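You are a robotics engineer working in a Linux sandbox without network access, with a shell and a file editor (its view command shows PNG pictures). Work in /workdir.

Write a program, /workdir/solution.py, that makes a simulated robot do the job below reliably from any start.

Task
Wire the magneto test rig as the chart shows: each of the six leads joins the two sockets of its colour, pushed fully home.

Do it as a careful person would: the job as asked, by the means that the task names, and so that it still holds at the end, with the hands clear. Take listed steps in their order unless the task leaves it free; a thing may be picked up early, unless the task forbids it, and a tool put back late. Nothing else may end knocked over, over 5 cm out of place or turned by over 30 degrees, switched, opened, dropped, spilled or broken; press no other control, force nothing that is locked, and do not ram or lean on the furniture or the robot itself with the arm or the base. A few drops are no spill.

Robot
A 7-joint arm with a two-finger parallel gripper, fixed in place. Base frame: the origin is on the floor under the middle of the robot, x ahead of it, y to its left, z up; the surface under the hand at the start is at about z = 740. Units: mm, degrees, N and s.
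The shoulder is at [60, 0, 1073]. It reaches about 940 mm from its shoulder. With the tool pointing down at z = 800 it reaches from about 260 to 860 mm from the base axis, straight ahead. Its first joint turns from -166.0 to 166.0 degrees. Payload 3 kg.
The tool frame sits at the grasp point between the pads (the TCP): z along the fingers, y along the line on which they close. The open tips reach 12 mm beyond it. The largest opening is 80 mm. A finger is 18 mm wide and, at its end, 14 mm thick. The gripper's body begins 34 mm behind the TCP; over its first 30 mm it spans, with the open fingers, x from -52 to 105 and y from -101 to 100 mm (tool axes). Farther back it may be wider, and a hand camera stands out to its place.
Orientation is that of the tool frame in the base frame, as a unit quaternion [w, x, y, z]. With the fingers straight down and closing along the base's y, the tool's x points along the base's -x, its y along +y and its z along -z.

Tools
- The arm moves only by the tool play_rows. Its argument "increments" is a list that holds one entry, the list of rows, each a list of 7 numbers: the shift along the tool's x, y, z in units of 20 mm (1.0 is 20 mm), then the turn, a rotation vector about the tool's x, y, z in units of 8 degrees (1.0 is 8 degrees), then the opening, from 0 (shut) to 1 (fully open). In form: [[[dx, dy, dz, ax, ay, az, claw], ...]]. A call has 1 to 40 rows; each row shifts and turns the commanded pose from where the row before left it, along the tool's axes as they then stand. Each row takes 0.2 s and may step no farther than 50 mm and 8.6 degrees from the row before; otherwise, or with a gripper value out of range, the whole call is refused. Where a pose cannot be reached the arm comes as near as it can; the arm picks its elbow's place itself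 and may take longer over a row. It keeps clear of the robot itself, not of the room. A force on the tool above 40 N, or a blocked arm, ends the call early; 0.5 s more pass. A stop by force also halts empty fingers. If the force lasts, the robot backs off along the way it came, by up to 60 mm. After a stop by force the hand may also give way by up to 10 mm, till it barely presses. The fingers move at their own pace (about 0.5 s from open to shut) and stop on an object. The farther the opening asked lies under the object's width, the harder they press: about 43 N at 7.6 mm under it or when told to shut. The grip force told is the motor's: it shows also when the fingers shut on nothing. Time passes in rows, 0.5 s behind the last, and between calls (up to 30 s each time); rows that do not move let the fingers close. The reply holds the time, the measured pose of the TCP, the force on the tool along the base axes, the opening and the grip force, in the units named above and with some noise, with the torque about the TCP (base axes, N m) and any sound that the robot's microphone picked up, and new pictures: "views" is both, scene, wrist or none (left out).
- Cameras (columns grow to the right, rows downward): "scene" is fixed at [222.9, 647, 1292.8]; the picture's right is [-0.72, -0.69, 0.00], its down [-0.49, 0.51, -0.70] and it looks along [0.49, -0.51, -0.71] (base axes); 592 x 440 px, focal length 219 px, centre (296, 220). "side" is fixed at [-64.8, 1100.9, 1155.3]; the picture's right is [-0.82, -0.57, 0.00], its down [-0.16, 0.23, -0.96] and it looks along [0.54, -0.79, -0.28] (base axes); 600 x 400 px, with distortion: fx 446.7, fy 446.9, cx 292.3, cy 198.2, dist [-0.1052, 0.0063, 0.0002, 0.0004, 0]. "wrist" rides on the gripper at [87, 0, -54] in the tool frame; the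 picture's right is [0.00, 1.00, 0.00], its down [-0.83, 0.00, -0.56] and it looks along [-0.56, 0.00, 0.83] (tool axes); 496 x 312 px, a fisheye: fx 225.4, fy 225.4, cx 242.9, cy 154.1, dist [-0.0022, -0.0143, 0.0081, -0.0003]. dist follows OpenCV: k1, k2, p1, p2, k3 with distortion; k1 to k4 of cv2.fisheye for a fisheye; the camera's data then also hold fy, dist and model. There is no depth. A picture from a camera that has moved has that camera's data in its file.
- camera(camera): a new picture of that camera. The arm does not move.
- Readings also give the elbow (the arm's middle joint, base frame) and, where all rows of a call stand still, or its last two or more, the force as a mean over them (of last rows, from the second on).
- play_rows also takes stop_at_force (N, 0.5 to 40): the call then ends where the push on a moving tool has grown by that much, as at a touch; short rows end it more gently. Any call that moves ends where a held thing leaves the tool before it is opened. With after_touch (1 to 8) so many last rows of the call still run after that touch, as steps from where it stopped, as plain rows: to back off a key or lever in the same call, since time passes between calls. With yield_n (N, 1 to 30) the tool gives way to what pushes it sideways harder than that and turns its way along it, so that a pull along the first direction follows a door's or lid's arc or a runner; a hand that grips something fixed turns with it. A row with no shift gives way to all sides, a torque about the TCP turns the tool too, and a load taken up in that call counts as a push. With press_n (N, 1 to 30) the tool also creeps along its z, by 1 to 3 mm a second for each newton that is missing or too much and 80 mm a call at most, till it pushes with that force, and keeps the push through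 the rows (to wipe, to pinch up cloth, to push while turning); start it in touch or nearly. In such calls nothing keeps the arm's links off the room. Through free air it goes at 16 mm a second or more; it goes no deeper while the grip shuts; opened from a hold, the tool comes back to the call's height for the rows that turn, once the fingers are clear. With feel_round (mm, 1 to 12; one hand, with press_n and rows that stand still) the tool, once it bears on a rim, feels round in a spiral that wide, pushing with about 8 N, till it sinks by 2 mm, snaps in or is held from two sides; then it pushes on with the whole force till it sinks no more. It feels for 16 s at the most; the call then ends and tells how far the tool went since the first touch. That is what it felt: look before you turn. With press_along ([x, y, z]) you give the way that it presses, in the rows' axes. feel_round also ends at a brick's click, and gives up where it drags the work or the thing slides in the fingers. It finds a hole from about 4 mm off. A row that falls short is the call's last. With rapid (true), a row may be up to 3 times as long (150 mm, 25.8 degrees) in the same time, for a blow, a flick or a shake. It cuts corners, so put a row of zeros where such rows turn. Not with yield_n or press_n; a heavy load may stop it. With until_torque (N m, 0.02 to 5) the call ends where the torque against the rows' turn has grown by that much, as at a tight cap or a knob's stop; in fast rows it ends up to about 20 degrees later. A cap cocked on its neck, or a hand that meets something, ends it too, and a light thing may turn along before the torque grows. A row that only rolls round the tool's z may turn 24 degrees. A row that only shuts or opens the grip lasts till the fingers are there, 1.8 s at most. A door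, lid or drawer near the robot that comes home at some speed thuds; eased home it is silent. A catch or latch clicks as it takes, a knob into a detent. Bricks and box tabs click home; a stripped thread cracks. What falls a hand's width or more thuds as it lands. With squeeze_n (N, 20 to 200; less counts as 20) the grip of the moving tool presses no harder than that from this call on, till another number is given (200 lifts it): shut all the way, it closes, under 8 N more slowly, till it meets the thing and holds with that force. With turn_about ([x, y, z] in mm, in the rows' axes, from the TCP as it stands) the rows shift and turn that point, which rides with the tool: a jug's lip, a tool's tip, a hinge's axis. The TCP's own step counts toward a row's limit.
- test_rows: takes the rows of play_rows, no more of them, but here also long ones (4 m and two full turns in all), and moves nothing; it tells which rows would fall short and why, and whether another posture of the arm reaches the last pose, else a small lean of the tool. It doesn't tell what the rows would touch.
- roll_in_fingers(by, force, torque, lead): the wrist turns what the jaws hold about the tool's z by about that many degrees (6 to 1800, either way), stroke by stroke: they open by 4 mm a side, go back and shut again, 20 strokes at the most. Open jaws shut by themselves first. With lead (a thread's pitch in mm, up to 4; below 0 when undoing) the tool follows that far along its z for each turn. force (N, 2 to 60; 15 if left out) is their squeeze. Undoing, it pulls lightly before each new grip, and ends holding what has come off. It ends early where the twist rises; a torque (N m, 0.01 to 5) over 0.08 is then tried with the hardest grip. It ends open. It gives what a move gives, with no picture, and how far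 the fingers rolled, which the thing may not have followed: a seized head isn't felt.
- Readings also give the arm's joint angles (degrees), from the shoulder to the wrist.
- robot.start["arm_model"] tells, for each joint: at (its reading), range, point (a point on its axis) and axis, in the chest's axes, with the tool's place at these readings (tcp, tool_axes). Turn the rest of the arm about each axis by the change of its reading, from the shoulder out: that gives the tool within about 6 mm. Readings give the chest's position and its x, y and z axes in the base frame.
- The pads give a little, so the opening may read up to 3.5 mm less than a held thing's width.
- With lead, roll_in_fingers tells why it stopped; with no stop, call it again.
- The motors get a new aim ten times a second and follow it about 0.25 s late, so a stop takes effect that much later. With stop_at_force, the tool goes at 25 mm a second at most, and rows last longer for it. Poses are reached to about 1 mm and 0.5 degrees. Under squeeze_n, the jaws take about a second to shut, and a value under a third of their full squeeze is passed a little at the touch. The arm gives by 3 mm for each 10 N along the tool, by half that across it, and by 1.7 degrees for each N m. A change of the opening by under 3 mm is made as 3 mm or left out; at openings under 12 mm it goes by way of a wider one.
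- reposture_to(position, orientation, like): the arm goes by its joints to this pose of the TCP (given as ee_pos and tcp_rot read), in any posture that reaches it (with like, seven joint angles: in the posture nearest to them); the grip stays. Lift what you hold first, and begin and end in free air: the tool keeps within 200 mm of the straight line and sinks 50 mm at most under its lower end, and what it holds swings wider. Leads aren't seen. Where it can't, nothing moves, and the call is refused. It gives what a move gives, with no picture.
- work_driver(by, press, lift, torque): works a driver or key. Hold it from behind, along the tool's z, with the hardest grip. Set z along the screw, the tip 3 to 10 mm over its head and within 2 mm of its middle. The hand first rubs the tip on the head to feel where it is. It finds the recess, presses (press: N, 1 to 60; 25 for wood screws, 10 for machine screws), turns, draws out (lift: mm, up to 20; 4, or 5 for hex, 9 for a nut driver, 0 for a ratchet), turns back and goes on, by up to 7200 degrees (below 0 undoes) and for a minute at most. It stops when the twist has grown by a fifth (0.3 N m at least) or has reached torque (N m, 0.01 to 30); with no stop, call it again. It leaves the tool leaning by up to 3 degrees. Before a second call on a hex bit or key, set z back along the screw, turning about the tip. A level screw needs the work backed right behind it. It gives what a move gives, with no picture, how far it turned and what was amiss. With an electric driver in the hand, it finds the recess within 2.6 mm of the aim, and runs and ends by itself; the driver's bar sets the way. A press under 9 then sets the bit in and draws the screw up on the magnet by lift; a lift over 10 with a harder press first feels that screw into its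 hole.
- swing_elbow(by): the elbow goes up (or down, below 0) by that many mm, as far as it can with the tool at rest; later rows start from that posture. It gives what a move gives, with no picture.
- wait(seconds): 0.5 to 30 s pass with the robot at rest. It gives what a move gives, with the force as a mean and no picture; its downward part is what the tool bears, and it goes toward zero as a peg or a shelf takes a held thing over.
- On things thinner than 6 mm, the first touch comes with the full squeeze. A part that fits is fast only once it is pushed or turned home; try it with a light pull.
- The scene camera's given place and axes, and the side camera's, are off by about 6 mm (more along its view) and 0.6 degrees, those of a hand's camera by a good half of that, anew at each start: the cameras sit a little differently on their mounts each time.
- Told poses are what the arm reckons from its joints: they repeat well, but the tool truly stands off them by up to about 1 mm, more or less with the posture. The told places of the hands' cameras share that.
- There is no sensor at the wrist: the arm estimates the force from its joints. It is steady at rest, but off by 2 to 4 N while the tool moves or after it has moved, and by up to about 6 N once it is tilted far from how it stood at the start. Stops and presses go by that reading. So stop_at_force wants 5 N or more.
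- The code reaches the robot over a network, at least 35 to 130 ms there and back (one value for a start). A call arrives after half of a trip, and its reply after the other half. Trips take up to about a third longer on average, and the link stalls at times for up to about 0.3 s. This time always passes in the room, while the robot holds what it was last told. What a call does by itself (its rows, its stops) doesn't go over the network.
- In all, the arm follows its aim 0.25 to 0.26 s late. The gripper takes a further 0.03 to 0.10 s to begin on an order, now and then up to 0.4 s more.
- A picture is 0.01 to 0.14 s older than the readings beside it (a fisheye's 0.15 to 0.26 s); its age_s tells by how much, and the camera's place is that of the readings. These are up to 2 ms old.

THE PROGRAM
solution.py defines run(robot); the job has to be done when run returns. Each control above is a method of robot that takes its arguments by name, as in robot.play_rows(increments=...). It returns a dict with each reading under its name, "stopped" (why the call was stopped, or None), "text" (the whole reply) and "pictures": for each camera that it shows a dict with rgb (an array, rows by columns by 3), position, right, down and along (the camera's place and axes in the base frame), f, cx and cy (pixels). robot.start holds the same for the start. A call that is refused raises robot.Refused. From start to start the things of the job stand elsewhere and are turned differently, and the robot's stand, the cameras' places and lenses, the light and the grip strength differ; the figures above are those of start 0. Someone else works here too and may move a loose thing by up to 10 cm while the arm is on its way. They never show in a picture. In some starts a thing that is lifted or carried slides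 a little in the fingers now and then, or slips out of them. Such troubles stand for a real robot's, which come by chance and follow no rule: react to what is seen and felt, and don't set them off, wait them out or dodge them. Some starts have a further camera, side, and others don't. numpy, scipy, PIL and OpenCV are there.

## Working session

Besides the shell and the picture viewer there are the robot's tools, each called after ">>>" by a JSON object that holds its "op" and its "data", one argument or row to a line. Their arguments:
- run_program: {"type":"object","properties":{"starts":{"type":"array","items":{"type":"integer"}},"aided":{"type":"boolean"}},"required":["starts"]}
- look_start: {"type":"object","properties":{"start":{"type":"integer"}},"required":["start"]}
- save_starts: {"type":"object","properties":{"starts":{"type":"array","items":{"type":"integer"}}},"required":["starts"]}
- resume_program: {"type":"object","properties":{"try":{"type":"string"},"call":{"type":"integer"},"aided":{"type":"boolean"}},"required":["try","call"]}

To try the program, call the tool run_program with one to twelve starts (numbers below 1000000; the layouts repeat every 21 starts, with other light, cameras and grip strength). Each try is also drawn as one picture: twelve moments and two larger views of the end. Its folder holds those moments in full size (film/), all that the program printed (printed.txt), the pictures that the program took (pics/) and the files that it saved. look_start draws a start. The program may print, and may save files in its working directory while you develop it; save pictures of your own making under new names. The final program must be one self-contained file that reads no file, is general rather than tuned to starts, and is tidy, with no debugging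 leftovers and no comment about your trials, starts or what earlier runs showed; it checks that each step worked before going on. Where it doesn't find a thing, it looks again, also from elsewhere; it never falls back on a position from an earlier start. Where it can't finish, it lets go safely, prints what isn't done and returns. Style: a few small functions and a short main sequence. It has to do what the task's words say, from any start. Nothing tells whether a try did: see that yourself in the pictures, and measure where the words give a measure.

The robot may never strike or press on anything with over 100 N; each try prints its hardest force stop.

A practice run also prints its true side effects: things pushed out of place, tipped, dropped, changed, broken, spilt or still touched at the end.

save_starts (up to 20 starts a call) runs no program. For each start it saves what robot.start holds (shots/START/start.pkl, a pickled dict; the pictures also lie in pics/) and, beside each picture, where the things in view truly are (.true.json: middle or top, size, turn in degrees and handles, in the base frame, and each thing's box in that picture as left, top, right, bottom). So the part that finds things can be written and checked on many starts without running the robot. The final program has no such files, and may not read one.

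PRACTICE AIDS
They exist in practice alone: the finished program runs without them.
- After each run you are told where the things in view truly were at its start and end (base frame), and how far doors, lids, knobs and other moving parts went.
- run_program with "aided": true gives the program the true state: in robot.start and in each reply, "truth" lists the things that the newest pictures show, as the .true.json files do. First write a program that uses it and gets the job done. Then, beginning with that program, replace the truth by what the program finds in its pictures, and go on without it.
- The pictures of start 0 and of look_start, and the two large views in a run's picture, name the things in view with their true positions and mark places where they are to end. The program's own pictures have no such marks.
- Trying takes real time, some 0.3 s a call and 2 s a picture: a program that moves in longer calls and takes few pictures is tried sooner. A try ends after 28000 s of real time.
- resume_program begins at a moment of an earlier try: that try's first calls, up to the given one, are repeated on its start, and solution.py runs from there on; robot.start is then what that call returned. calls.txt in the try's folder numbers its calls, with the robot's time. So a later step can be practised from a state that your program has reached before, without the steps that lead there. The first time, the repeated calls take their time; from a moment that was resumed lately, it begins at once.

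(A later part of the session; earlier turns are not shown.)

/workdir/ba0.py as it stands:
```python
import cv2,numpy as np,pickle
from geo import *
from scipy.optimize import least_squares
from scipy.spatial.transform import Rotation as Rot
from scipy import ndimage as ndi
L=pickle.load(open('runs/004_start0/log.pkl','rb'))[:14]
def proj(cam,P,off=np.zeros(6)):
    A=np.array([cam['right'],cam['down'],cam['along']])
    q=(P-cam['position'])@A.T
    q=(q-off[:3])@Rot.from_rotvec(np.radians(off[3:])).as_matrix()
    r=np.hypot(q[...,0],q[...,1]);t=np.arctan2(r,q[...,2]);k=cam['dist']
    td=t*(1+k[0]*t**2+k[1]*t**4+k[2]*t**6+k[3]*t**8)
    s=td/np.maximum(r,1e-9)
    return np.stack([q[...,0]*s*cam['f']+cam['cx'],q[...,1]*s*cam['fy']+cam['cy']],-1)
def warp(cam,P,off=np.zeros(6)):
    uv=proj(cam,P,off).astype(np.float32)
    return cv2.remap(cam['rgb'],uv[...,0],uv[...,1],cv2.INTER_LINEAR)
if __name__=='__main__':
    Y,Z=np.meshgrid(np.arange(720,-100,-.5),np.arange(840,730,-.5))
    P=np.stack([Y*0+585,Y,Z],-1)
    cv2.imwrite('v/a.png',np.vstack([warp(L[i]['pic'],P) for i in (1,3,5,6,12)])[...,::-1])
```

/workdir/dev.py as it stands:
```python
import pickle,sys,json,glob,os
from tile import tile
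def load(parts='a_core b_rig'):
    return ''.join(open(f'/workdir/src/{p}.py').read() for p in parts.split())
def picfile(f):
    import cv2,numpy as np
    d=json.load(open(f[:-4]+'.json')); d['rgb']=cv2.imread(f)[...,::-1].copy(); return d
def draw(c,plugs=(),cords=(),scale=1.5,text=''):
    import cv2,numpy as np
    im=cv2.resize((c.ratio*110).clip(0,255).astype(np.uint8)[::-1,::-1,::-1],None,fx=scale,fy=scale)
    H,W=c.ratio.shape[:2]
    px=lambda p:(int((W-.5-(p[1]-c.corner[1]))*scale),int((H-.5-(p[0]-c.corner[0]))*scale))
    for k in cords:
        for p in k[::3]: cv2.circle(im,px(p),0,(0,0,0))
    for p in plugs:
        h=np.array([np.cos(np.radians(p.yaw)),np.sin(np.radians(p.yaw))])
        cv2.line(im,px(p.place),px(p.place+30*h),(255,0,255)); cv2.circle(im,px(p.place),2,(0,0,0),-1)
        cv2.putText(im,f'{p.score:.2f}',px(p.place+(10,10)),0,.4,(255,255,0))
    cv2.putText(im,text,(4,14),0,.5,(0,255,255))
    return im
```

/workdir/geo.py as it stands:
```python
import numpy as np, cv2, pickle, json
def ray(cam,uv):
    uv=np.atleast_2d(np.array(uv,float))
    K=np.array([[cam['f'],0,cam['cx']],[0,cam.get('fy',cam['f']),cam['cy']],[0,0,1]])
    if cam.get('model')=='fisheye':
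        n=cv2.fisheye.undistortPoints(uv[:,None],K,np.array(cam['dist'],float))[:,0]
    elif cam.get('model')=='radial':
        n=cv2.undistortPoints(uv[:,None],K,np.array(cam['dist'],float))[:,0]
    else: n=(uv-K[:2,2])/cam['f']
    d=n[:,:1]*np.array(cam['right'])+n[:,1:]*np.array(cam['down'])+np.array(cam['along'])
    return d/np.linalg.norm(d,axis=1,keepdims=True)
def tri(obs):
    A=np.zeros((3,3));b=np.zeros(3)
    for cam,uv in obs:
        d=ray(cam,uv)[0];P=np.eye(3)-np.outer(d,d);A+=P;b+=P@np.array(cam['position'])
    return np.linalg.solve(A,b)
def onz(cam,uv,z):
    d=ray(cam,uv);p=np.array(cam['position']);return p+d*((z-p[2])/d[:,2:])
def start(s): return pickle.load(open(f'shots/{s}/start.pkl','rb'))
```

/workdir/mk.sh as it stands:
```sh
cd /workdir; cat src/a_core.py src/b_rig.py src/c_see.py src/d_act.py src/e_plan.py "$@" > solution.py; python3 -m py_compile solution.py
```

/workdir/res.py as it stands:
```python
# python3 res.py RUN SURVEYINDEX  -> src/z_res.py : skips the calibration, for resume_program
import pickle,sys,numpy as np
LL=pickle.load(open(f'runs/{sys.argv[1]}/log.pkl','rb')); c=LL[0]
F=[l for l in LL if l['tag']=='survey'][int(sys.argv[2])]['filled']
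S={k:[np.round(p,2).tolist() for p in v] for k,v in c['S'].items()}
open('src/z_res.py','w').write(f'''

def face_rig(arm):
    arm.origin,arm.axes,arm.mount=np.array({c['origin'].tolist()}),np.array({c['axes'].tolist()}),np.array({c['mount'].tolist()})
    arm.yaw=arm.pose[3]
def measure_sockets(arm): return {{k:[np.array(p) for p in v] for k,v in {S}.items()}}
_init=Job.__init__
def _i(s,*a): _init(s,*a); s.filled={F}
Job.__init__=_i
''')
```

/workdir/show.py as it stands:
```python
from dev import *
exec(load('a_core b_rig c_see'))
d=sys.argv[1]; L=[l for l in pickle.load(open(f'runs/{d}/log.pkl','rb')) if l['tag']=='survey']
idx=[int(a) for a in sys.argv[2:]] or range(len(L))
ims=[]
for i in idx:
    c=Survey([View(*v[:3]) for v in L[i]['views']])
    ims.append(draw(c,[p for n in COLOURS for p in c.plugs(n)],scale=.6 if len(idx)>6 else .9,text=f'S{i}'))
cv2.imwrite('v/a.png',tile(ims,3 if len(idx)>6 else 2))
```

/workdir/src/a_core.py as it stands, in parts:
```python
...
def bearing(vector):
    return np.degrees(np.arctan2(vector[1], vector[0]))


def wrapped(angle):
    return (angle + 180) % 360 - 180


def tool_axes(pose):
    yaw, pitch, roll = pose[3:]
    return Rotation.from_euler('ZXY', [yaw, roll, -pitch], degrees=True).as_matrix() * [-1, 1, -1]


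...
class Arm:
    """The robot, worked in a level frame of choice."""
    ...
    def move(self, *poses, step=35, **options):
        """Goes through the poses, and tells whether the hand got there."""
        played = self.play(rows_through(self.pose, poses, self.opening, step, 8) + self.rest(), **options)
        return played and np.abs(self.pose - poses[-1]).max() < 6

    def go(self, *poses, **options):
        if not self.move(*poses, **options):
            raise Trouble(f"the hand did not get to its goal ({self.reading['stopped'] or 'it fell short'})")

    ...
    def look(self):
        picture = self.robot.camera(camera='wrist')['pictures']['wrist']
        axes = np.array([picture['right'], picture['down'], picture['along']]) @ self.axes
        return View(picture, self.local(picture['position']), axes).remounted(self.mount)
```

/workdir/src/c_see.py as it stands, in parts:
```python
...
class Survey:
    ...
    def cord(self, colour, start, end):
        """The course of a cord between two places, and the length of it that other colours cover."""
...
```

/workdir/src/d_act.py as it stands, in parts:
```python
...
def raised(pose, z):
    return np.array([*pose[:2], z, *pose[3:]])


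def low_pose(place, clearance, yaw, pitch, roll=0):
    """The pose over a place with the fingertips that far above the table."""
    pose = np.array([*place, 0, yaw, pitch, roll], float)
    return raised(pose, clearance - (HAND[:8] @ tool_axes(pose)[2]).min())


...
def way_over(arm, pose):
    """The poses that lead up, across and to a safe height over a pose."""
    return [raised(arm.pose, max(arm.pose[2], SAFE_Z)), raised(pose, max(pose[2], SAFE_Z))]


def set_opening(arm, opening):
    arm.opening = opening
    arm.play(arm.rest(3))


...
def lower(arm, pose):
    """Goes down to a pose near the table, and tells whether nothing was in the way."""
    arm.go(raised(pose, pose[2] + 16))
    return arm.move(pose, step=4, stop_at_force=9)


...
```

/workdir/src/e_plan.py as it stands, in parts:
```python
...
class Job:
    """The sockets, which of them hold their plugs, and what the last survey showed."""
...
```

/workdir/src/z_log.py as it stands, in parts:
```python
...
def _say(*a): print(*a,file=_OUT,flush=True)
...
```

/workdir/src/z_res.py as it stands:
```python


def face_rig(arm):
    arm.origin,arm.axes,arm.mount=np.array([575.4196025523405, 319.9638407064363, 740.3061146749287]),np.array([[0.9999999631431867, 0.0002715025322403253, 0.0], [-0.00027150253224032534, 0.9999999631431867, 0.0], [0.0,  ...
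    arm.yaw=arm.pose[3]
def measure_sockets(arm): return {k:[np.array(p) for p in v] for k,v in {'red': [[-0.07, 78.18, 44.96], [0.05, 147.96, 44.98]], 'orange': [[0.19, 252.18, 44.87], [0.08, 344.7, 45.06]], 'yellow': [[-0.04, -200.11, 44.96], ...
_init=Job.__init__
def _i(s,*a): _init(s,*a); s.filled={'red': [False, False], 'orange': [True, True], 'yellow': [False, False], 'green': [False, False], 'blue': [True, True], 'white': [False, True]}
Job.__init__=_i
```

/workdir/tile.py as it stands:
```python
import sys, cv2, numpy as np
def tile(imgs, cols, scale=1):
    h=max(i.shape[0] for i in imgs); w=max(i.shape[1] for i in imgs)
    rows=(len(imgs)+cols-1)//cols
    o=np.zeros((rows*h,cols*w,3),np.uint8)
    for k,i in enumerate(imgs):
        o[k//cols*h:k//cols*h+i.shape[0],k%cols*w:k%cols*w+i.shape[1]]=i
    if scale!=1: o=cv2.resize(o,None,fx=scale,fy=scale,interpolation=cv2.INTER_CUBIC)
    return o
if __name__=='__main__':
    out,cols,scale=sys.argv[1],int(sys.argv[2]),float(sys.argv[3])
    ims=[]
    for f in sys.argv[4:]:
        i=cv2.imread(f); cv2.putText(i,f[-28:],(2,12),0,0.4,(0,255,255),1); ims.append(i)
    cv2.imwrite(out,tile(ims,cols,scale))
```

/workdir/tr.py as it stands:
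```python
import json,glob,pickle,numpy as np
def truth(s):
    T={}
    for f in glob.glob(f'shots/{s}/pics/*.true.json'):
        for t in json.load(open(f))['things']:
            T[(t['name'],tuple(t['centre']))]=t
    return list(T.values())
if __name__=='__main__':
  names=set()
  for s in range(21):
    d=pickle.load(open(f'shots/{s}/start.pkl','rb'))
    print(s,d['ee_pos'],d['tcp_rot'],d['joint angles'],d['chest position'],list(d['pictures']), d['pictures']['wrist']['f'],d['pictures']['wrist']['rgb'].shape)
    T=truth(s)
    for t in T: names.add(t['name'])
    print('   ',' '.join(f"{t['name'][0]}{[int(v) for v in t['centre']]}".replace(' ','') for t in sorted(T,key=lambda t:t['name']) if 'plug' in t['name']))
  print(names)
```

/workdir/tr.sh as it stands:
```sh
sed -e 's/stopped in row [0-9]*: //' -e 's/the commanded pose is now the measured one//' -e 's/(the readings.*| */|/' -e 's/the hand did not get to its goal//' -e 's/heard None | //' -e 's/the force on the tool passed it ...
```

View /workdir/v/a.png

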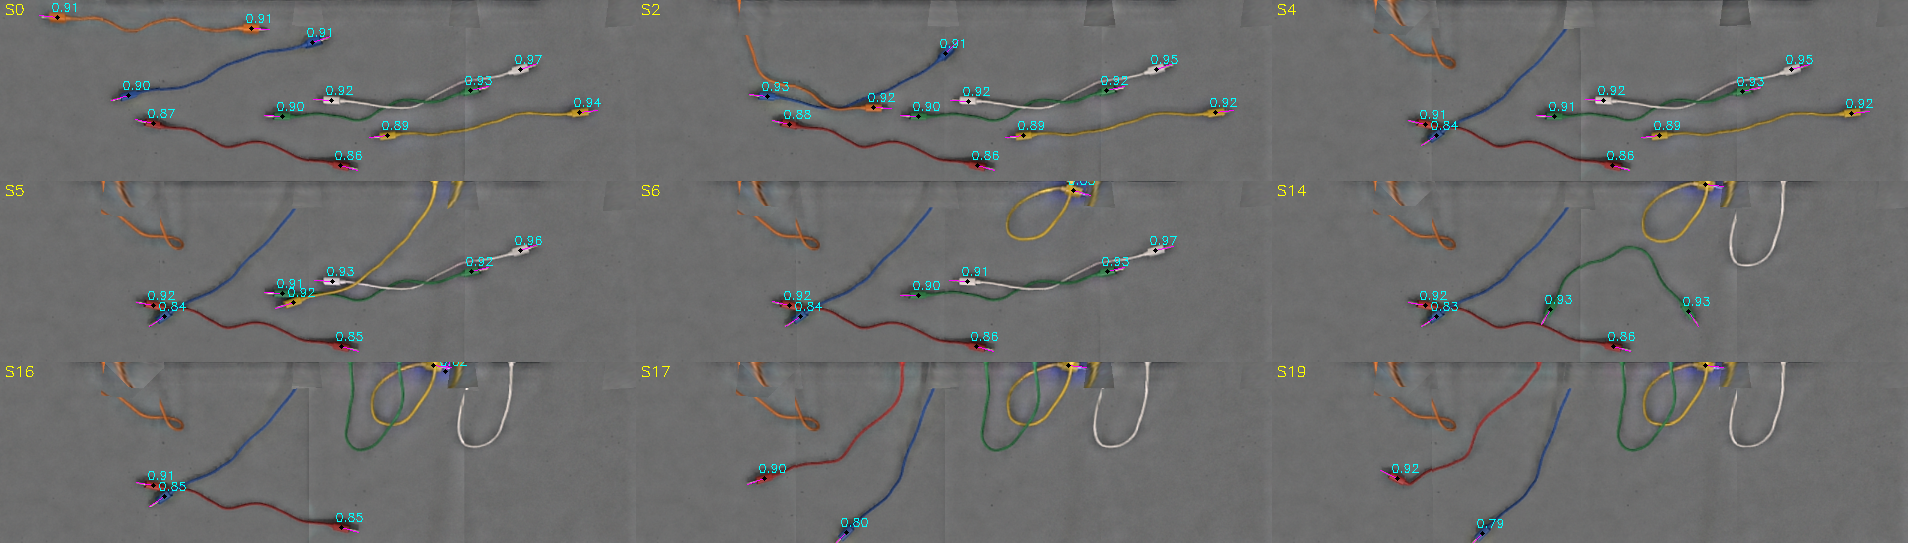

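View /workdir/start0/pics/000_side.png

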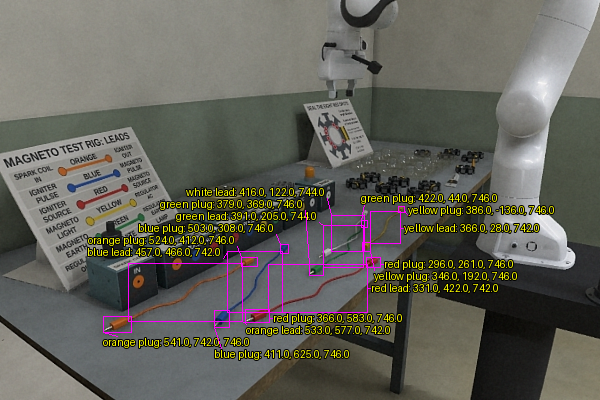

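```bash
cd /workdir && sh tr.sh 014_start11 165 | grep -v '^     to\|unwind' | head -90
```

```text
cal [525.1 219.7 741.1] [ 0.18  0.72 -0.4  -0.04  0.27  0.05] 9 views
S0 t=53 tests=13 r(-142,158,-96)(-111,479,84) o(-30,384,88)(-35,62,-88) y(-154,-455,-96)(-60,-149,64) g(-198,-348,-100)(-154,-29,80) b(-66,65,-84)(-82,386,92) w(-78,
  rake [-25 117 16 0 28 0] [-160 117 16 0 28 0]
S1 t=86 tests=5 r(-111,479,84)(-167,162,-108) o(-162,60,-96)(-42,355,60) y(-154,-455,-96)(-60,-149,64) g(-154,-29,84)(-198,-348,-96) b(-83,382,76)(-175,72,-96) w(-78
  pick orange [-161 66 20 264 10 0] clr 7  cost 90
    play [-162 66 24 264 10 -0] the force on the tool changed by as much as was aske gap 26.0 F [1 -0 1] q [153 -50 -117 139 -75 54 -169] t 103
  !! pick something lies beside the orange plug
S2 t=126 tests=13 r(-111,479,84)(-167,163,-108) o(-162,60,-96)(-42,355,60) y(-154,-455,-96)(-60,-149,64) g(-198,-348,-96)(-154,-29,80) b(-83,382,76)(-176,72,-100) w(
  pick orange [-163 65 18 -81 10 0] clr 4.5  cost 91
    play [-163 66 25 -81 10 0] the force on the tool changed by as much as was aske gap 26.9 F [0 -0 2] q [-78 -34 134 144 44 26 98] t 136
  !! pick something lies beside the orange plug
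S3 t=156 tests=13 r(-112,478,84)(-167,163,-108) o(-162,60,-96)(-43,354,56) y(-154,-454,-96)(-60,-149,64) g(-154,-29,84)(-198,-348,-96) b(-84,381,76)(-175,73,-100) w(
  pick yellow [-154 -449 15 -96 10 0] clr 1.5  cost 1
    tip [-31.7   0.   14.8] gap 11.0 q [-21 23 -21 153 -50 0 106]
  push [-0 -200 45] pitch 10 roll 0
    play [-17 -200 54 0 9 -0] heard snap | the force on the tool changed by as much as was ask gap 11.0 F [-2 -1 1] q [-7 18 5 150 -26 2 22] t 185
    end [-200] 25.5
S4 t=201 tests=15 r(-111,479,84)(-167,162,-108) o(-162,60,-96)(-42,355,60) y(-235,1,120) g(-198,-348,-96)(-154,-29,84)c5 b(-84,381,76)(-175,72,-100) w(-78,-390,-88)(
  pick yellow [-232 -5 16 120 20 0] clr 1.5  cost 6
    tip [-30.4   0.   21.9] gap 11.0 q [20 18 24 157 90 12 -162]
  push [-0 -26 45] pitch 20 roll 0
    play [-19 -26 55 0 20 -0] heard snap | None gap 11.0 F [-25 -1 3] q [-128 -25 156 148 1 -8 30] t 227
  !! push_home  (it fell short)
S5 t=252 tests=10 r(-112,479,84)(-167,162,-108) o(-162,60,-96)(-43,355,60) g(-198,-348,-96)(-156,-29,84) b(-84,382,76)(-175,72,-100) w(-78,-389,-88)(-95,-73,80)c6
  pick red [-165 167 18 252 10 0] clr 4.5  cost 16
    caught False
    tip [-31.9   0.   17.5] gap 11.0 q [-17 47 71 131 -58 60 -158]
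  push [0 78 45] pitch 10 roll 0
    play [-17 78 57 0 10 -0] heard snap | None gap 11.0 F [-22 -4 3] q [-2 31 31 129 -55 24 76] t 291
  !! push_home  (it fell short)
S6 t=313 tests=12 r(-213,289,112) o(-162,60,-96)(-42,355,60)c4 g(-154,-30,84)(-198,-348,-96) b(-83,381,76)(-175,72,-100)c3 w(-79,-389,-88)(-93,-74,80)c6
  pick green [-153 -35 15 99 10 0] clr 1.5  cost 10
    tip [-31.6  -0.   15.6] gap 11.0 q [48 20 -8 152 78 12 -136]
  push [0 -148 45] pitch 10 roll 0
    play [-17 -148 54 -0 10 -0] heard snap | the force on the tool changed by as much as was ask gap 11.0 F [-1 -1 -0] q [-32 24 31 144 -64 12 59] t 342
    end [-148] 24.75
S7 t=362 tests=14 r(-213,289,112) o(-162,60,-96)(-42,355,60)c4 g(-271,14,136) b(-83,381,76)(-175,72,-100)c3 w(-78,-389,-88)(-93,-74,80)c9
  pick green [-267 12 15 151 10 0] clr 1.5  cost 12
    tip [-30.8   0.   15.1] gap 11.0 q [22 18 30 165 38 2 -139]
  push [-0 -78 45] pitch 10 roll 0
    play [-17 -78 54 -0 9 0] heard snap | the force on the tool changed by as much as was ask gap 11.0 F [-2 -0 0] q [-23 25 32 141 -63 16 67] t 388
    end [-78] 24.5
S8 t=408 tests=11 r(-214,290,112) o(-162,60,-96)(-42,355,60)c4 b(-83,381,76)(-175,72,-100)c6 w(-78,-389,-88)(-95,-81,76)c8
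  pick red [-212 286 15 112 10 0] clr 1.5  cost 3
    tip [-31.7   0.   15.4] gap 11.0 q [18 46 38 121 -52 22 -18]
    play [-194 266 234 71 9 -1] LIMIT at 56 N (the gap 11.3 F [11 -10 -11] q [-5 12 66 130 -16 37 1] t 425
  !! next_step  (LIMIT at 56 N; )
S9 t=450 tests=12 r(-216,289,76) o(-162,60,-96)(-43,354,60)c4 b(-83,381,76)(-175,72,-100)c5 w(-79,-389,-88)(-95,-81,80)c7
  pick red [-218 282 16 76 20 0] clr 1.5  cost 4
    tip [-30.2   0.   22.8] gap 11.0 q [54 36 9 132 2 -8 -18]
    play [-205 274 234 46 19 -1] heard thud, thud | LIMIT at 48 N (the gap 0.0 F [-0 2 1] q [68 3 -6 136 -14 24 28] t 466
  !! next_step  (LIMIT at 48 N; )
S10 t=481 tests=12 r(-8,170,-96) o(-162,60,-96)(-42,355,60) b(-83,382,76)(-175,72,-100) w(-78,-389,-88)(-95,-81,80)c9
  !! next_step the red lead cannot be got at
S11 t=500 tests=4 r(-9,169,-92) o(-162,60,-96)(-42,355,60) b(-83,381,76)(-175,73,-100) w(-78,-390,-88)(-94,-81,80)c7
  !! next_step the red lead cannot be got at
S12 t=520 tests=4 r(-9,169,-92) o(-162,60,-96)(-42,355,60) b(-83,381,76)(-175,72,-100) w(-78,-390,-84)(-94,-80,80)c7
  !! next_step the red lead cannot be got at
S13 t=535 tests=4 r(-8,169,-96) o(-162,60,-96)(-43,355,60) b(-83,382,76)(-175,72,-100) w(-78,-389,-88)(-95,-81,76)c7
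  pick blue [-89 374 19 61 28 -5] clr 1.5  cost 19
    tip [-28.    0.   30.4] gap 10.8 q [55 50 -2 103 -39 -1 32]
  push [0 26 45] pitch 28 roll 0
    play [-24 26 58 -0 27 -0] heard snap | the force on the tool changed by as much as was ask gap 10.8 F [-2 1 1] q [78 38 -53 140 -57 -15 96] t 563
    end [26] 24.5
S14 t=580 tests=13 r(-9,169,-92) o(-162,60,-96)(-42,355,60)c3 b(-275,193,136)c7 w(-78,-390,-88)(-94,-80,80)c7
  pick blue [-271 191 15 151 10 0] clr 1.5  cost 8
    tip [-31.8   0.   14.9] gap 11.0 q [80 27 -12 140 52 20 -131]
  push [0 200 45] pitch 10 roll 0
    play [-17 200 54 0 10 -0] heard snap | None gap 11.0 F [-25 -6 3] q [76 40 -30 116 26 25 29] t 606
  !! push_home  (it fell short)
S15 t=629 tests=9 r(-8,170,-96) o(-162,60,-96)(-42,355,60) w(-78,-389,-88)(-94,-80,80)c8
  pick white [-98 -85 20 65 10 -5] clr 4.5  cost 27
    caught False
    tip [-31.1   0.   21.3] gap 10.8 q [47 2 -17 164 38 2 -69]
  push [-0 -345 45] pitch 10 roll -0
    play [-31 -345 61 -0 9 0] the force on the tool changed by as much as was ask gap 10.8 F [-1 -1 0] q [-29 18 11 151 -1 3 -17] t 656
    play [-9 -342 65 -0 6 0] it sank and bears again, or is held from two sides;  gap 10.8 F [-0 -1 0] q [-24 18 8 146 -2 10 -14] t 672
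    end [-345] None
S16 t=690 tests=9 r(-8,169,-96) o(-162,60,-96)(-42,355,60) w(-170,-108,76)(-43,-375,-4)
  pick white [-48 -375 15 -4 10 0] clr 1.5  cost 1
    tip [-31.2  -0.   15. ] gap 11.0 q [-29 26 8 150 4 -5 -22]
  push [-0 -345 45] pitch 10 roll -0
    play [-16 -345 54 0 9 -0] heard snap | the force on the tool changed by as much as was ask gap 11.0 F [-3 -1 0] q [-30 20 11 148 -11 3 -9] t 723
    end [-345] 25.25
S17 t=738 tests=14 r(-8,170,-96) o(-162,60,-96)(-42,355,60) w(-175,-88,104)
  pick white [-173 -95 16 104 20 0] clr 1.5  cost 5
    caught False
    tip [-30.6   0.   21.4] gap 11.0 q [0 -8 25 169 58 28 -138]
  push [0 -252 45] pitch 20 roll -0
    play [-18 -252 54 -0 20 -0] heard snap | None gap 11.0 F [-22 1 5] q [3 24 3 135 125 -4 -120] t 767
```

```bash
cd /workdir && sh tr.sh 014_start16 165 | grep -v '^     to\|unwind' | head -100
```

```text
cal [675.7 270.3 740.7] [ 1.73 -4.19  7.1  -0.06 -0.14 -0.22] 9 views
S0 t=47 tests=15 r(-151,103,-80)(-216,419,100) o(-43,100,-68)(-100,416,92) y(-179,-464,-76)(-267,-155,108) g(-169,-348,-80)(-148,-31,84)c8 b(-72,7,-72)(-152,316,104)
  rake [-45 147 16 0 28 0] [-160 147 16 0 28 0]
S1 t=75 tests=7 r(-169,100,-76)(-216,421,100) o(-144,97,-72)(-101,411,72) y(-179,-464,-76)(-267,-155,108) g(-169,-348,-84)(-148,-31,84)c7 b(-153,310,80)(-93,14,-44) 
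  pick white [-101 -332 18 -76 20 5] clr 1.5  cost 9
    tip [-29.8  -0.   25. ] gap 11.6 q [30 36 -32 136 -14 6 99]
  push [-0 -345 45] pitch 20 roll -0
    play [-20 -345 57 0 19 0] heard snap | the force on the tool changed by as much as was ask gap 11.2 F [-5 -2 -2] q [-13 32 5 127 2 1 -10] t 103
    end [-345] 25.25
S2 t=118 tests=16 r(-169,100,-76)(-215,419,100) o(-143,96,-72)(-101,410,72) y(-179,-464,-76)(-267,-155,104) g(-169,-348,-80)(-147,-30,80)c8 b(-153,310,80)(-93,14,-44
  pick white [-202 -128 16 112 28 0] clr 1.5  cost 7
    tip [-28.4   0.   27.4] gap 11.2 q [-24 31 35 142 33 20 -132]
  push [0 -252 45] pitch 28 roll 0
    play [-38 -252 56 -0 27 -0] the force on the tool changed by as much as was aske gap 11.2 F [-3 -2 -1] q [-17 39 31 123 73 -22 -73] t 141
    play [-25 -253 55 0 22 1] it sank and bears again, or is held from two sides;  gap 11.2 F [-4 -0 -1] q [20 34 -10 123 66 2 -53] t 150
    play [-25 -252 54 -0 26 0] the force on the tool changed by as much as was aske gap 11.2 F [-6 3 2] q [8 35 4 121 77 -7 -68] t 152
    play [-25 -253 54 0 28 -0] the force on the tool changed by as much as was aske gap 11.2 F [-5 -0 0] q [-10 38 24 120 75 -18 -74] t 154
    end [-252] 29.25
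  push_again [0 -252 45] 29.25
    play [-17 -252 55 0 9 0] heard snap | None gap 11.2 F [-29 -2 7] q [35 38 -30 119 45 24 -29] t 167
  !! push_again  (it fell short)
S3 t=189 tests=13 r(-215,419,100)(-168,99,-76) o(-143,97,-72)(-101,410,72) y(-179,-465,-76)(-267,-155,108) g(-169,-349,-80)(-147,-30,80) b(-153,309,80)(-93,14,-44)
  pick orange [-103 404 16 72 20 0] clr 1.5  cost 49
    tip [-29.5   0.   22.6] gap 11.2 q [44 80 18 42 -11 41 -25]
  push [-0 345 45] pitch 20 roll 12
    play [-19 343 55 -1 20 12] heard snap | the force on the tool changed by as much as was ask gap 11.2 F [-8 -6 1] q [45 74 3 48 -14 38 57] t 219
    end [345] 24.0
  !! survey_bench the bench could not be looked over
S4 t=239 tests=40 r(-169,100,-76)(-215,419,100)c5 o(-225,138,-112) y(-178,-464,-76)(-267,-155,104) g(-168,-348,-84)(-148,-30,80) b(-153,310,80)(-94,10,-52)c6
  pick orange [-223 142 15 248 10 0] clr 1.5  cost 7
    tip [-31.3   0.   16.1] gap 11.2 q [28 40 18 113 -24 41 -184]
  push [-0 252 45] pitch 10 roll 0
    play [-18 252 55 -0 10 -0] heard snap | the force on the tool changed by as much as was ask gap 11.2 F [-4 -4 -0] q [56 66 -22 61 17 50 37] t 270
    end [252] 25.5
S5 t=286 tests=13 r(-169,100,-76)(-216,420,100) y(-179,-465,-76)(-267,-155,108) g(-169,-349,-80)(-147,-30,80) b(-154,310,80)(-94,10,-52)
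  pick blue [-98 15 16 -52 20 0] clr 1.5  cost 5
    tip [-29.6   0.   22.2] gap 11.2 q [59 42 -27 116 -6 25 96]
  push [0 26 45] pitch 20 roll 0
    play [-18 26 54 0 19 -0] heard snap | None gap 11.2 F [-22 -7 2] q [39 40 -12 111 -8 13 38] t 312
  !! push_home  (it fell short)
S6 t=330 tests=15 r(-168,100,-76)(-215,419,100)c15 y(-179,-464,-76)(-267,-155,108) g(-169,-348,-84)(-148,-31,80) b(-206,247,108)
  pick green [-169 -343 15 -84 10 0] clr 1.5  cost 4
    caught False
    tip [-30.8   0.   15.4] gap 11.2 q [8 8 -18 151 -21 19 91]
  push [0 -148 45] pitch 10 roll 0
    play [-17 -148 55 0 10 0] heard snap | the force on the tool changed by as much as was ask gap 11.2 F [-5 -2 -1] q [6 34 5 119 -14 18 22] t 361
    end [-148] 25.25
S7 t=376 tests=15 r(-168,99,-76)(-215,419,100)c14 y(-179,-465,-76)(-267,-155,104) g(-213,66,112) b(-206,247,108)
  pick green [-211 62 15 112 10 0] clr 1.5  cost 5
    tip [-31.1   0.   15.4] gap 11.2 q [6 36 27 131 -20 16 -64]
  push [0 -78 45] pitch 10 roll 0
    play [-18 -78 54 -0 10 0] heard snap | the force on the tool changed by as much as was ask gap 11.2 F [-3 -2 -2] q [8 36 9 115 -21 21 35] t 400
    end [-78] 25.0
S8 t=416 tests=12 r(-168,99,-76)(-215,419,100)c12 y(-179,-465,-76)(-267,-155,104) b(-206,247,108)
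  pick blue [-203 239 21 108 20 0] clr 7  cost 17
    caught False
    tip [-30.5  -0.   27. ] gap 10.9 q [7 44 44 113 -23 27 -48]
    play [-205 244 278 83 20 0] heard thud | the held thing left the tool; the commanded pose is  gap 0.0 F [-2 -1 -1] q [1 23 52 113 -11 36 -27] t 435
  !! next_step  (the held thing left the tool; )
S9 t=452 tests=15 r(-186,98,-92)(-215,419,100) y(-179,-464,-76)(-267,-155,108) b(-166,125,-116)
  pick blue [-161 131 19 229 20 0] clr 4.5  cost 21
    caught False
    tip [-29.8  -0.   24.9] gap 11.2 q [30 36 15 100 -12 65 -178]
    play [-165 125 367 103 20 0] heard thud, thud | the held thing left the tool; the commanded pose is gap 0.0 F [-2 -1 -1] q [26 3 10 112 21 58 -76] t 475
  !! next_step  (the held thing left the tool; )
S10 t=492 tests=15 r(-216,419,100)(-265,109,-116) y(-179,-465,-72)(-267,-155,104) b(-63,35,-28)
  pick red [-263 113 15 244 10 0] clr 1.5  cost 9
    tip [-32.1  -0.   15.1] gap 11.2 q [45 33 2 124 -7 33 -190]
  push [0 78 45] pitch 10 roll 0
    play [-18 78 54 -0 9 -0] heard snap | the force on the tool changed by as much as was ask gap 11.2 F [-7 -2 1] q [44 45 -14 99 9 30 27] t 527
    end [78] 25.25
S11 t=543 tests=16 r(-169,314,96) y(-179,-465,-76)(-267,-155,108) b(-63,35,-28)
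  pick red [-169 309 15 96 10 0] clr 1.5  cost 7
    tip [-31.1   0.   15.3] gap 11.2 q [45 55 7 85 2 33 -48]
  push [-0 148 45] pitch 10 roll 0
    play [-18 147 54 0 9 0] heard snap | the force on the tool changed by as much as was ask gap 11.2 F [-5 -1 -0] q [48 51 -14 88 9 35 32] t 568
    end [148] 25.0
S12 t=584 tests=13 y(-179,-464,-76)(-267,-155,108) b(-63,35,-28)
  pick yellow [-181 -457 16 -76 20 0] clr 1.5  cost 4
    tip [-29.8  -0.   21.7] gap 11.2 q [12 33 -34 142 -37 -1 97]
  push [0 -200 45] pitch 20 roll 0
    play [-17 -200 55 0 19 0] heard snap | None gap 11.2 F [-21 -3 2] q [4 33 -0 126 -25 2 28] t 613
  !! push_home  (it fell short)
S13 t=630 tests=14 y(-185,32,104)(-15,-253,-16)c5 b(-62,34,-28)
  pick yellow [-183 24 16 104 28 0] clr 1.5  cost 7
    tip [-27.9   0.   27.8] gap 11.2 q [-23 48 45 133 -18 11 -76]
    play [-152 -103 361 40 28 -0] heard thud, thud | the held thing left the tool; the commanded pose is gap 0.0 F [-0 -3 -1] q [-123 28 141 146 -13 30 -13] t 647
  !! next_step  (the held thing left the tool; )
S14 t=668 tests=14 y(-204,-109,-84) b(-63,34,-28)
  pick yellow [-205 -100 16 -84 28 0] clr 1.5  cost 10
    play [-205 -103 25 -84 28 0] the force on the tool changed by as much as was aske gap 26.5 F [-0 -0 -1] q [91 47 -53 137 26 32 102] t 678
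  !! pick something lies beside the yellow plug
S15 t=699 tests=14 y(-218,-117,-88) b(-63,35,-32)
  pick blue [-68 37 20 -17 10 0] clr 7  cost 21
  !! look_closely the blue plug is no longer where it was
S16 t=719 tests=15 y(-218,-117,-88) b(-63,35,-28)
  pick blue [-71 37 19 -13 20 0] clr 4.5  cost 31
  !! look_closely the blue plug is no longer where it was
S17 t=740 tests=15 y(-218,-117,-88) b(-63,35,-32)
  pick blue [-68 37 20 -17 10 0] clr 7  cost 31
```

```bash
cd /workdir && python3 res.py 014_start0 0 && cat > src/z_exp.py <<'EOF'

def _tip_low(place,z,yaw,pitch):
    pose=np.array([*place,0,yaw,pitch,0],float)
    pose[:3]+=np.array([0,0,z])-tool_axes(pose)@np.array([9,0,12.])
    return pose
def _drag(arm,place,z,path,yaw,pitch,extra):
    arm.opening=0.0
    p=_tip_low(place,z-3,yaw,pitch)
    arm.go(*way_over(arm,p),raised(p,p[2]+14))
    r=arm.move(p,step=3,stop_at_force=6)
    edge=arm.pose[:3]+tool_axes(arm.pose)@np.array([9,0,12.])
    _say('touch',r,edge.round(1),arm.reading['contact_force'])
    q=arm.pose-(0,0,extra,0,0,0)
    arm.move(q,*[q+(*d,0,0,0,0) for d in path],step=10)
    _say('dragged',arm.pose.round(1),arm.reading['contact_force'],arm.reading['stopped'])
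    arm.move(raised(arm.pose,100))
def run(robot):
    arm=Arm(robot); face_rig(arm); job=Job(arm,measure_sockets(arm))
    try:
        _drag(arm,(-50,96),12,[(-100,0),(-75,0)],0,20,2.5)
        _drag(arm,(-190,-452),12,[(40,0),(40,-30)],-84,10,2.5)
        job.look()
        red=[l for l in job.leads if l.colour=='red'][0]
        c=red.cord[len(red.cord)//4]; _say('cord',c)
        _drag(arm,c,4,[(0,0),(40,-60)],0,10,2.5)
        job.look()
        y=[l for l in job.leads if l.colour=='yellow'][0]
        i=len(y.cord)//4; c=y.cord[i]; yaw=bearing(y.cord[i+5]-y.cord[i-5]); yaw=wrapped(2*yaw)/2
        p=low_pose(c,-1,yaw,0); arm.opening=.25
        arm.go(*way_over(arm,p)); _say(lower(arm,p),arm.pose.round(1)); set_opening(arm,0); _say('cord gap',arm.gap)
        arm.move(raised(arm.pose,150)); arm.look(); _say('cord gap',arm.gap)
        arm.move(raised(p,30)+(60,0,0,0,0,0)); set_opening(arm,.3); arm.move(raised(arm.pose,150))
        job.look()
        _say(arm.reading['joint angles']); r=robot.swing_elbow(by=200); _say(r['joint angles'],r['text'][:300])
    finally: _pk.dump(_LOG,open('log.pkl','wb'))
EOF
sh mk.sh src/z_log.py src/z_res.py src/z_exp.py
```

```text
(no output)
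```

>>> {"op": "run_program", "data": {
  "starts": [0]
}}

```text
start 0: the program ran to its end; ended at 93 s after 64 calls; force stops 2, the hardest at 47 N; side effects: none; picture: runs/015_start0/film.png
truly, at the start (base frame, mm): orange lead middle [533.0, 577.0, 742.0]; orange plug middle [541.0, 742.0, 746.0], turned 20.0 degrees; orange plug middle [524.0, 412.0, 746.0], turned 32.0 degrees; blue lead middle [457.0, 466.0, 742.0]; blue plug middle [411.0, 625.0, 746.0], turned 179.0 degrees; blue plug middle [503.0, 308.0, 746.0], turned -179.0 degrees; red lead middle [331.0, 422.0, 742.0]; red plug middle [366.0, 583.0, 746.0], turned 6.0 degrees; red plug middle [296.0, 261.0, 746.0], turned 13.0 degrees; yellow lead middle [366.0, 28.0, 742.0]; yellow plug middle [346.0, 192.0, 746.0], turned 172.0 degrees; yellow plug middle [386.0, -136.0, 746.0], turned 173.0 degrees; green lead middle [391.0, 205.0, 744.0]; green plug middle [379.0, 369.0, 746.0], turned -166.0 degrees; green plug middle [422.0, 44.0, 746.0], turned -76.0 degrees; white lead middle [416.0, 122.0, 744.0]
truly, at the end (base frame, mm): orange lead middle [530.0, 577.0, 742.0]; orange plug middle [541.0, 742.0, 746.0], turned 70.0 degrees; orange plug middle [516.0, 412.0, 746.0], turned 60.0 degrees; blue lead middle [457.0, 466.0, 742.0]; blue plug middle [411.0, 625.0, 746.0], turned 179.0 degrees; blue plug middle [503.0, 308.0, 746.0], turned -179.0 degrees; red lead middle [358.0, 368.0, 742.0]; red plug middle [386.0, 527.0, 746.0], turned -52.0 degrees; red plug middle [280.0, 225.0, 746.0], turned -72.0 degrees; yellow lead middle [414.0, 23.0, 743.0]; yellow plug middle [352.0, 175.0, 746.0], turned -154.0 degrees; yellow plug middle [431.0, -135.0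, 746.0], turned -72.0 degrees; green lead middle [391.0, 205.0, 744.0]; green plug middle [379.0, 369.0, 746.0], turned -166.0 degrees; green plug middle [422.0, 44.0, 746.0], turned -77.0 degrees; white lead middle [416.0, 122.0, 744.0]
```

```bash
cd /workdir && sh tr.sh 015_start0 300; python3 show.py 015_start0
```

```text
    play [-46 95 26 0 20 0] LIMIT at 40 N (the  gap 0.0 F [1 -0 1] q [36 40 4 113 -54 18 88] t 7
touch False [-50.   95.3  11.6] [0.7, -0.1, 1.3]
dragged [-1.202e+02  9.540e+01  2.360e+01  2.000e-01  2.000e+01  1.000e-01] [-0.2, -1.3, -2.4] None
    play [-189 -459 25 -84 10 -0] the force on the tool changed by as much as was aske gap 0.0 F [1 -2 0] q [5 20 -32 160 -45 -3 104] t 20
touch False [-190.2 -452.1   11.7] [1.1, -2.4, 0.0]
    play [-190 -458 25 -84 10 -0] LIMIT at 47 N (the  gap 0.0 F [0 0 2] q [6 20 -32 160 -45 -3 105] t 21
dragged [-190.  -458.3   25.4  -84.1    9.9   -0. ] [0.1, 0.2, 1.7] LIMIT at 47 N; 
  unwind from [3 -36 -23 159 -28 54 84]
     to [-12 -29 30 152 17 55 5] None
S0 t=38 tests=5 r(-210,258,76)(-279,-54,-104) o(-58,96,-96)(-32,418,84) y(-190,-452,-84)(-228,-133,96) g(-154,-270,-76)(-196,43,88)c6 b(-73,-7,-72)(-162,299,104) w(-118,-352,-72)(-170,-39,88)c3
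cord [-227.  179.]
    play [-220 179 17 -0 10 0] the force on the tool changed by as much as was aske gap 0.0 F [-2 -2 3] q [41 38 17 118 -46 26 96] t 45
touch False [-226.8  179.     3.3] [-1.7, -2.0, 2.8]
dragged [-180.8  120.5   16.5    0.     9.9    0.5] [-2.2, 1.2, 3.8] None
S1 t=61 tests=5 r(-189,203,92)(-292,-90,-128) o(-58,96,-96)(-32,418,84) y(-190,-452,-84)(-228,-133,96) g(-154,-271,-76)(-196,43,88)c8 b(-73,-7,-72)(-162,300,104) w(-118,-353,-72)(-170,-38,88)c3
    play [-190 -373 12 84 -0 0] the force on the tool changed by as much as was aske gap 20.0 F [-2 0 1] q [-9 18 -0 164 -2 -2 -92] t 70
False [-1.903e+02 -3.728e+02  1.180e+01  8.440e+01 -1.000e-01  2.000e-01]
cord gap 2.3
cord gap 2.3
S2 t=90 tests=5 r(-189,204,92)(-292,-90,-128) o(-58,96,-96)(-32,418,84) y(-143,-451,-96)(-221,-149,116) g(-154,-270,-76)(-196,43,92)c8 b(-73,-7,-72)(-162,299,108) w(-119,-352,-76)(-170,-38,84)c5
[43.5, 65.4, 32.4, 41.5, -4.4, 75.6, 56.2]
[47.4, 63.5, 21.8, 41.6, 5.6, 75.6, 53.3] clock: 92.5
ee_pos: [438.2, 709.9, 951.0]
tcp_rot: [-0.173, -0.024, 0.976, 0.128]
contact_force: [0.5, -1.2, -1.2]
ft_torque: [-0.12, 0.14, 0.11]
finger_gap: 80.0
gripper_force: 0.1
joint angles: [47.4, 63.5, 21.8, 41.6, 5.6, 75.6, 53.3]
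elbow: [252.1, 253.9, 1145.9]
out of reach, approached as far 
```

View /workdir/v/a.png

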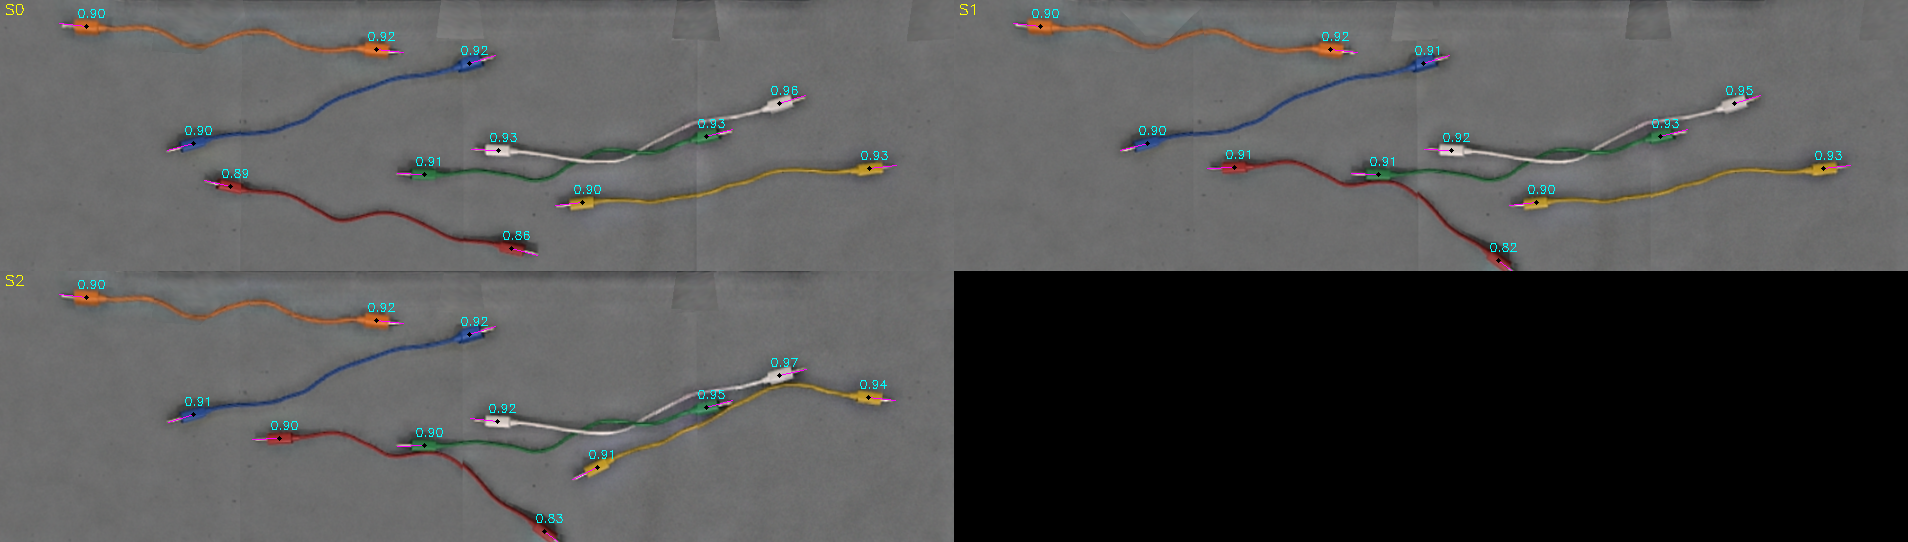

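```bash
cd /workdir && cat lay.py | head -40; python3 lay.py; ls -t v | head -3
```

```text
from ba0 import proj,warp
from geo import *
from tr import truth
from tile import tile
R=pickle.load(open('rigs.pkl','rb'))
ims=[]
for s in range(21):
    o,y=R[s];y=np.radians(y);n=np.array([np.cos(y),np.sin(y)]);u=np.array([-n[1],n[0]])
    out=[]
    T=truth(s)
    for c in ('orange','blue','red','yellow','green','white'):
        for t in T:
            if t['name']==c+' plug':
                p=np.array(t['centre'][:2]); out.append(f"{c[0]}({(p-o)@u:.0f},{(o-p)@n:.0f}|{np.linalg.norm(p-(60,0)):.0f})")
    print(s,' '.join(out))
    S,D=np.meshgrid(np.arange(600,-600,-2.),np.arange(-40,400,2.))
    P=np.dstack([o+S[...,None]*u-D[...,None]*n,S*0+744])
    d=start(s)['pictures']
    cam=d['side'] if s in(0,1,2,8,9,18,7,14,5) else d['wrist']
    if cam is d['wrist']: im=warp(cam,P)
    else:
        A=np.array([cam['right'],cam['down'],cam['along']]);q=(P-cam['position'])@A.T;x=q[...,:2]/q[...,2:];r2=(x**2).sum(-1,keepdims=True);x=x*(1+cam['dist'][0]*r2+cam['dist'][1]*r2**2)
        uv=(x*cam['f']+(cam['cx'],cam['cy'])).astype(np.float32); im=cv2.remap(cam['rgb'],uv[...,0],uv[...,1],1)
    im=np.ascontiguousarray(im[...,::-1]); cv2.line(im,(0,20),(600,20),(255,255,0));cv2.line(im,(0,72),(20,72),(255,255,0)); cv2.putText(im,str(s),(3,14),0,.5,(0,255,255)); ims.append(im)
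cv2.imwrite('v/a.png',tile(ims,3))
0 o(425,38|884) o(95,54|621) b(308,168|717) b(-9,74|540) r(265,212|658) r(-57,281|352) y(-126,231|344) y(-454,190|353) g(51,199|488) g(-273,154|365)
1 o(415,73|846) o(88,29|608) b(334,69|777) b(5,106|494) r(115,224|511) y(-191,147|349) y(-518,185|334) g(-58,224|367) g(-388,228|243) w(-19,148|448)
2 o(439,25|854) o(113,71|575) b(372,29|797) b(66,152|484) r(464,230|783) r(135,233|485) y(-197,142|366) y(-524,92|480) g(-53,176|390) g(-374,253|268)
3 o(294,42|740) o(-33,81|499) b(365,95|765) b(43,165|474) r(447,198|787) r(126,274|467) y(-14,264|363) y(-340,219|309) g(-52,228|365) g(-377,171|365)
4 o(401,57|843) o(72,84|594) b(402,108|814) b(73,140|550) r(453,206|807) r(130,271|498) y(-140,84|504) y(-457,176|440) g(6,257|417) g(-314,176|400)
5 o(383,140|790) o(59,80|601) b(398,60|849) b(97,193|536) r(330,265|679) r(5,206|466) y(-174,158|436) y(-497,88|545) g(-179,95|497) g(-498,134|504)
6 o(401,61|802) o(72,92|562) b(438,175|766) b(107,169|518) r(349,151|707) r(19,164|473) y(-73,283|325) y(-403,284|344) g(28,269|391) g(-288,175|405)
7 o(429,10|695) o(123,131|490) b(416,119|594) b(106,39|582) r(348,137|545) r(19,108|519) y(-52,192|454) y(-372,260|592) g(-12,267|370) g(-322,164|621)
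8 o(432,114|783) o(104,81|535) b(377,155|716) b(50,179|428) r(435,231|741) r(121,135|510) y(-169,149|332) y(-476,268|288) g(-44,150|387) g(-362,66|412)
9 o(431,69|833) o(105,23|618) b(387,172|744) b(58,147|493) r(334,258|660) r(5,232|395) y(-170,91|431) y(-486,189|383) g(-50,153|422) g(-379,131|392)
10 o(387,50|734) o(67,108|458) b(385,164|675) b(75,54|506) r(470,156|755) r(151,242|433) y(34,233|344) y(-295,203|275) g(-148,75|398) g(-468,153|401)
11 o(394,30|748) o(64,34|513) b(396,82|721) b(67,66|488) r(487,111|786) r(158,142|493) y(-140,57|414) y(-452,155|390) g(-21,153|367) g(-348,199|297)
12 o(352,95|735) o(25,138|455) b(465,144|811) b(136,137|535) r(391,264|699) r(68,200|443) y(-160,237|271) y(-477,149|392) g(-114,53|458) g(-443,81|437)
13 o(373,106|761) o(50,43|572) b(363,164|723) b(42,91|528) r(383,286|689) r(54,269|406) y(-56,215|369) y(-385,235|308) g(-45,185|400) g(-375,195|342)
14 o(448,40|691) o(133,106|525) b(381,77|625) b(54,84|546) r(360,227|485) r(47,123|507) y(68,216|413) y(-260,251|514) g(-77,155|501) g(-385,60|739)
15 o(423,109|773) o(95,137|487) b(419,156|749) b(99,78|531) r(462,205|770) r(132,198|478) y(31,267|355) y(-299,277|195) g(-161,39|441) g(-461,173|356)
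16 o(415,110|861) o(92,51|680) b(316,161|751) b(-4,79|608) r(416,226|799) r(94,158|594) y(-156,275|367) y(-474,184|480) g(-33,155|527) g(-358,175|454)
17 o(381,117|778) o(60,36|641) b(455,170|806) b(125,165|565) r(309,235|649) r(-18,275|393) y(-94,244|390) y(-424,244|423) g(-92,163|468) g(-407,65|580)
18 o(378,40|855) o(47,50|585) b(405,177|823) b(76,196|517) r(477,223|877) r(148,197|579) y(-152,252|301) y(-473,176|307) g(26,140|509) g(-293,58|413)
19 o(272,127|687) o(-50,53|584) b(431,53|853) b(101,49|646) r(377,222|708) r(51,274|429) y(68,140|550) y(-262,134|481) g(55,96|582) g(-272,52|565)
20 o(358,119|767) o(28,136|517) b(398,169|774) b(68,175|511) r(411,267|742) r(81,244|472) y(-143,212|368) y(-459,118|477) g(-103,40|544) g(-433,57|525)
a.png
b.png
d.png
```

```bash
cd /workdir && ls runs/014_start7/pics | head -50 | tr '\n' ' '; cat > t_7.py <<'EOF'
from dev import *
exec(load('a_core b_rig'))
d=sys.argv[1]
fs=sorted(glob.glob(f'runs/{d}/pics/*wrist.png'))
ims=[cv2.imread(f) for f in fs[:13]]
cv2.imwrite('v/a.png',tile([cv2.resize(i,None,fx=.8,fy=.8) for i in ims],4))
EOF
python3 t_7.py 014_start7
```

```text
000_scene.json 000_scene.png 000_side.json 000_side.png 000_wrist.json 000_wrist.png 003_wrist.json 003_wrist.png 007_wrist.json 007_wrist.png 010_wrist.json 010_wrist.png 013_wrist.json 013_wrist.png 017_wrist.json 017_wrist.png 021_wrist.json 021_wrist.png 024_wrist.json 024_wrist.png 028_wrist.json 028_wrist.png 031_wrist.json 031_wrist.png 036_wrist.json 036_wrist.png 039_wrist.json 039_wrist.png 043_wrist.json 043_wrist.png 046_wrist.json 046_wrist.png 050_wrist.json 050_wrist.png 053_wrist.json 053_wrist.png 057_wrist.json 057_wrist.png 060_wrist.json 060_wrist.png 064_wrist.json 064_wrist.png 067_wrist.json 067_wrist.png 070_wrist.json 070_wrist.png 074_wrist.json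 074_wrist.png 078_wrist.json 078_wrist.png 
```

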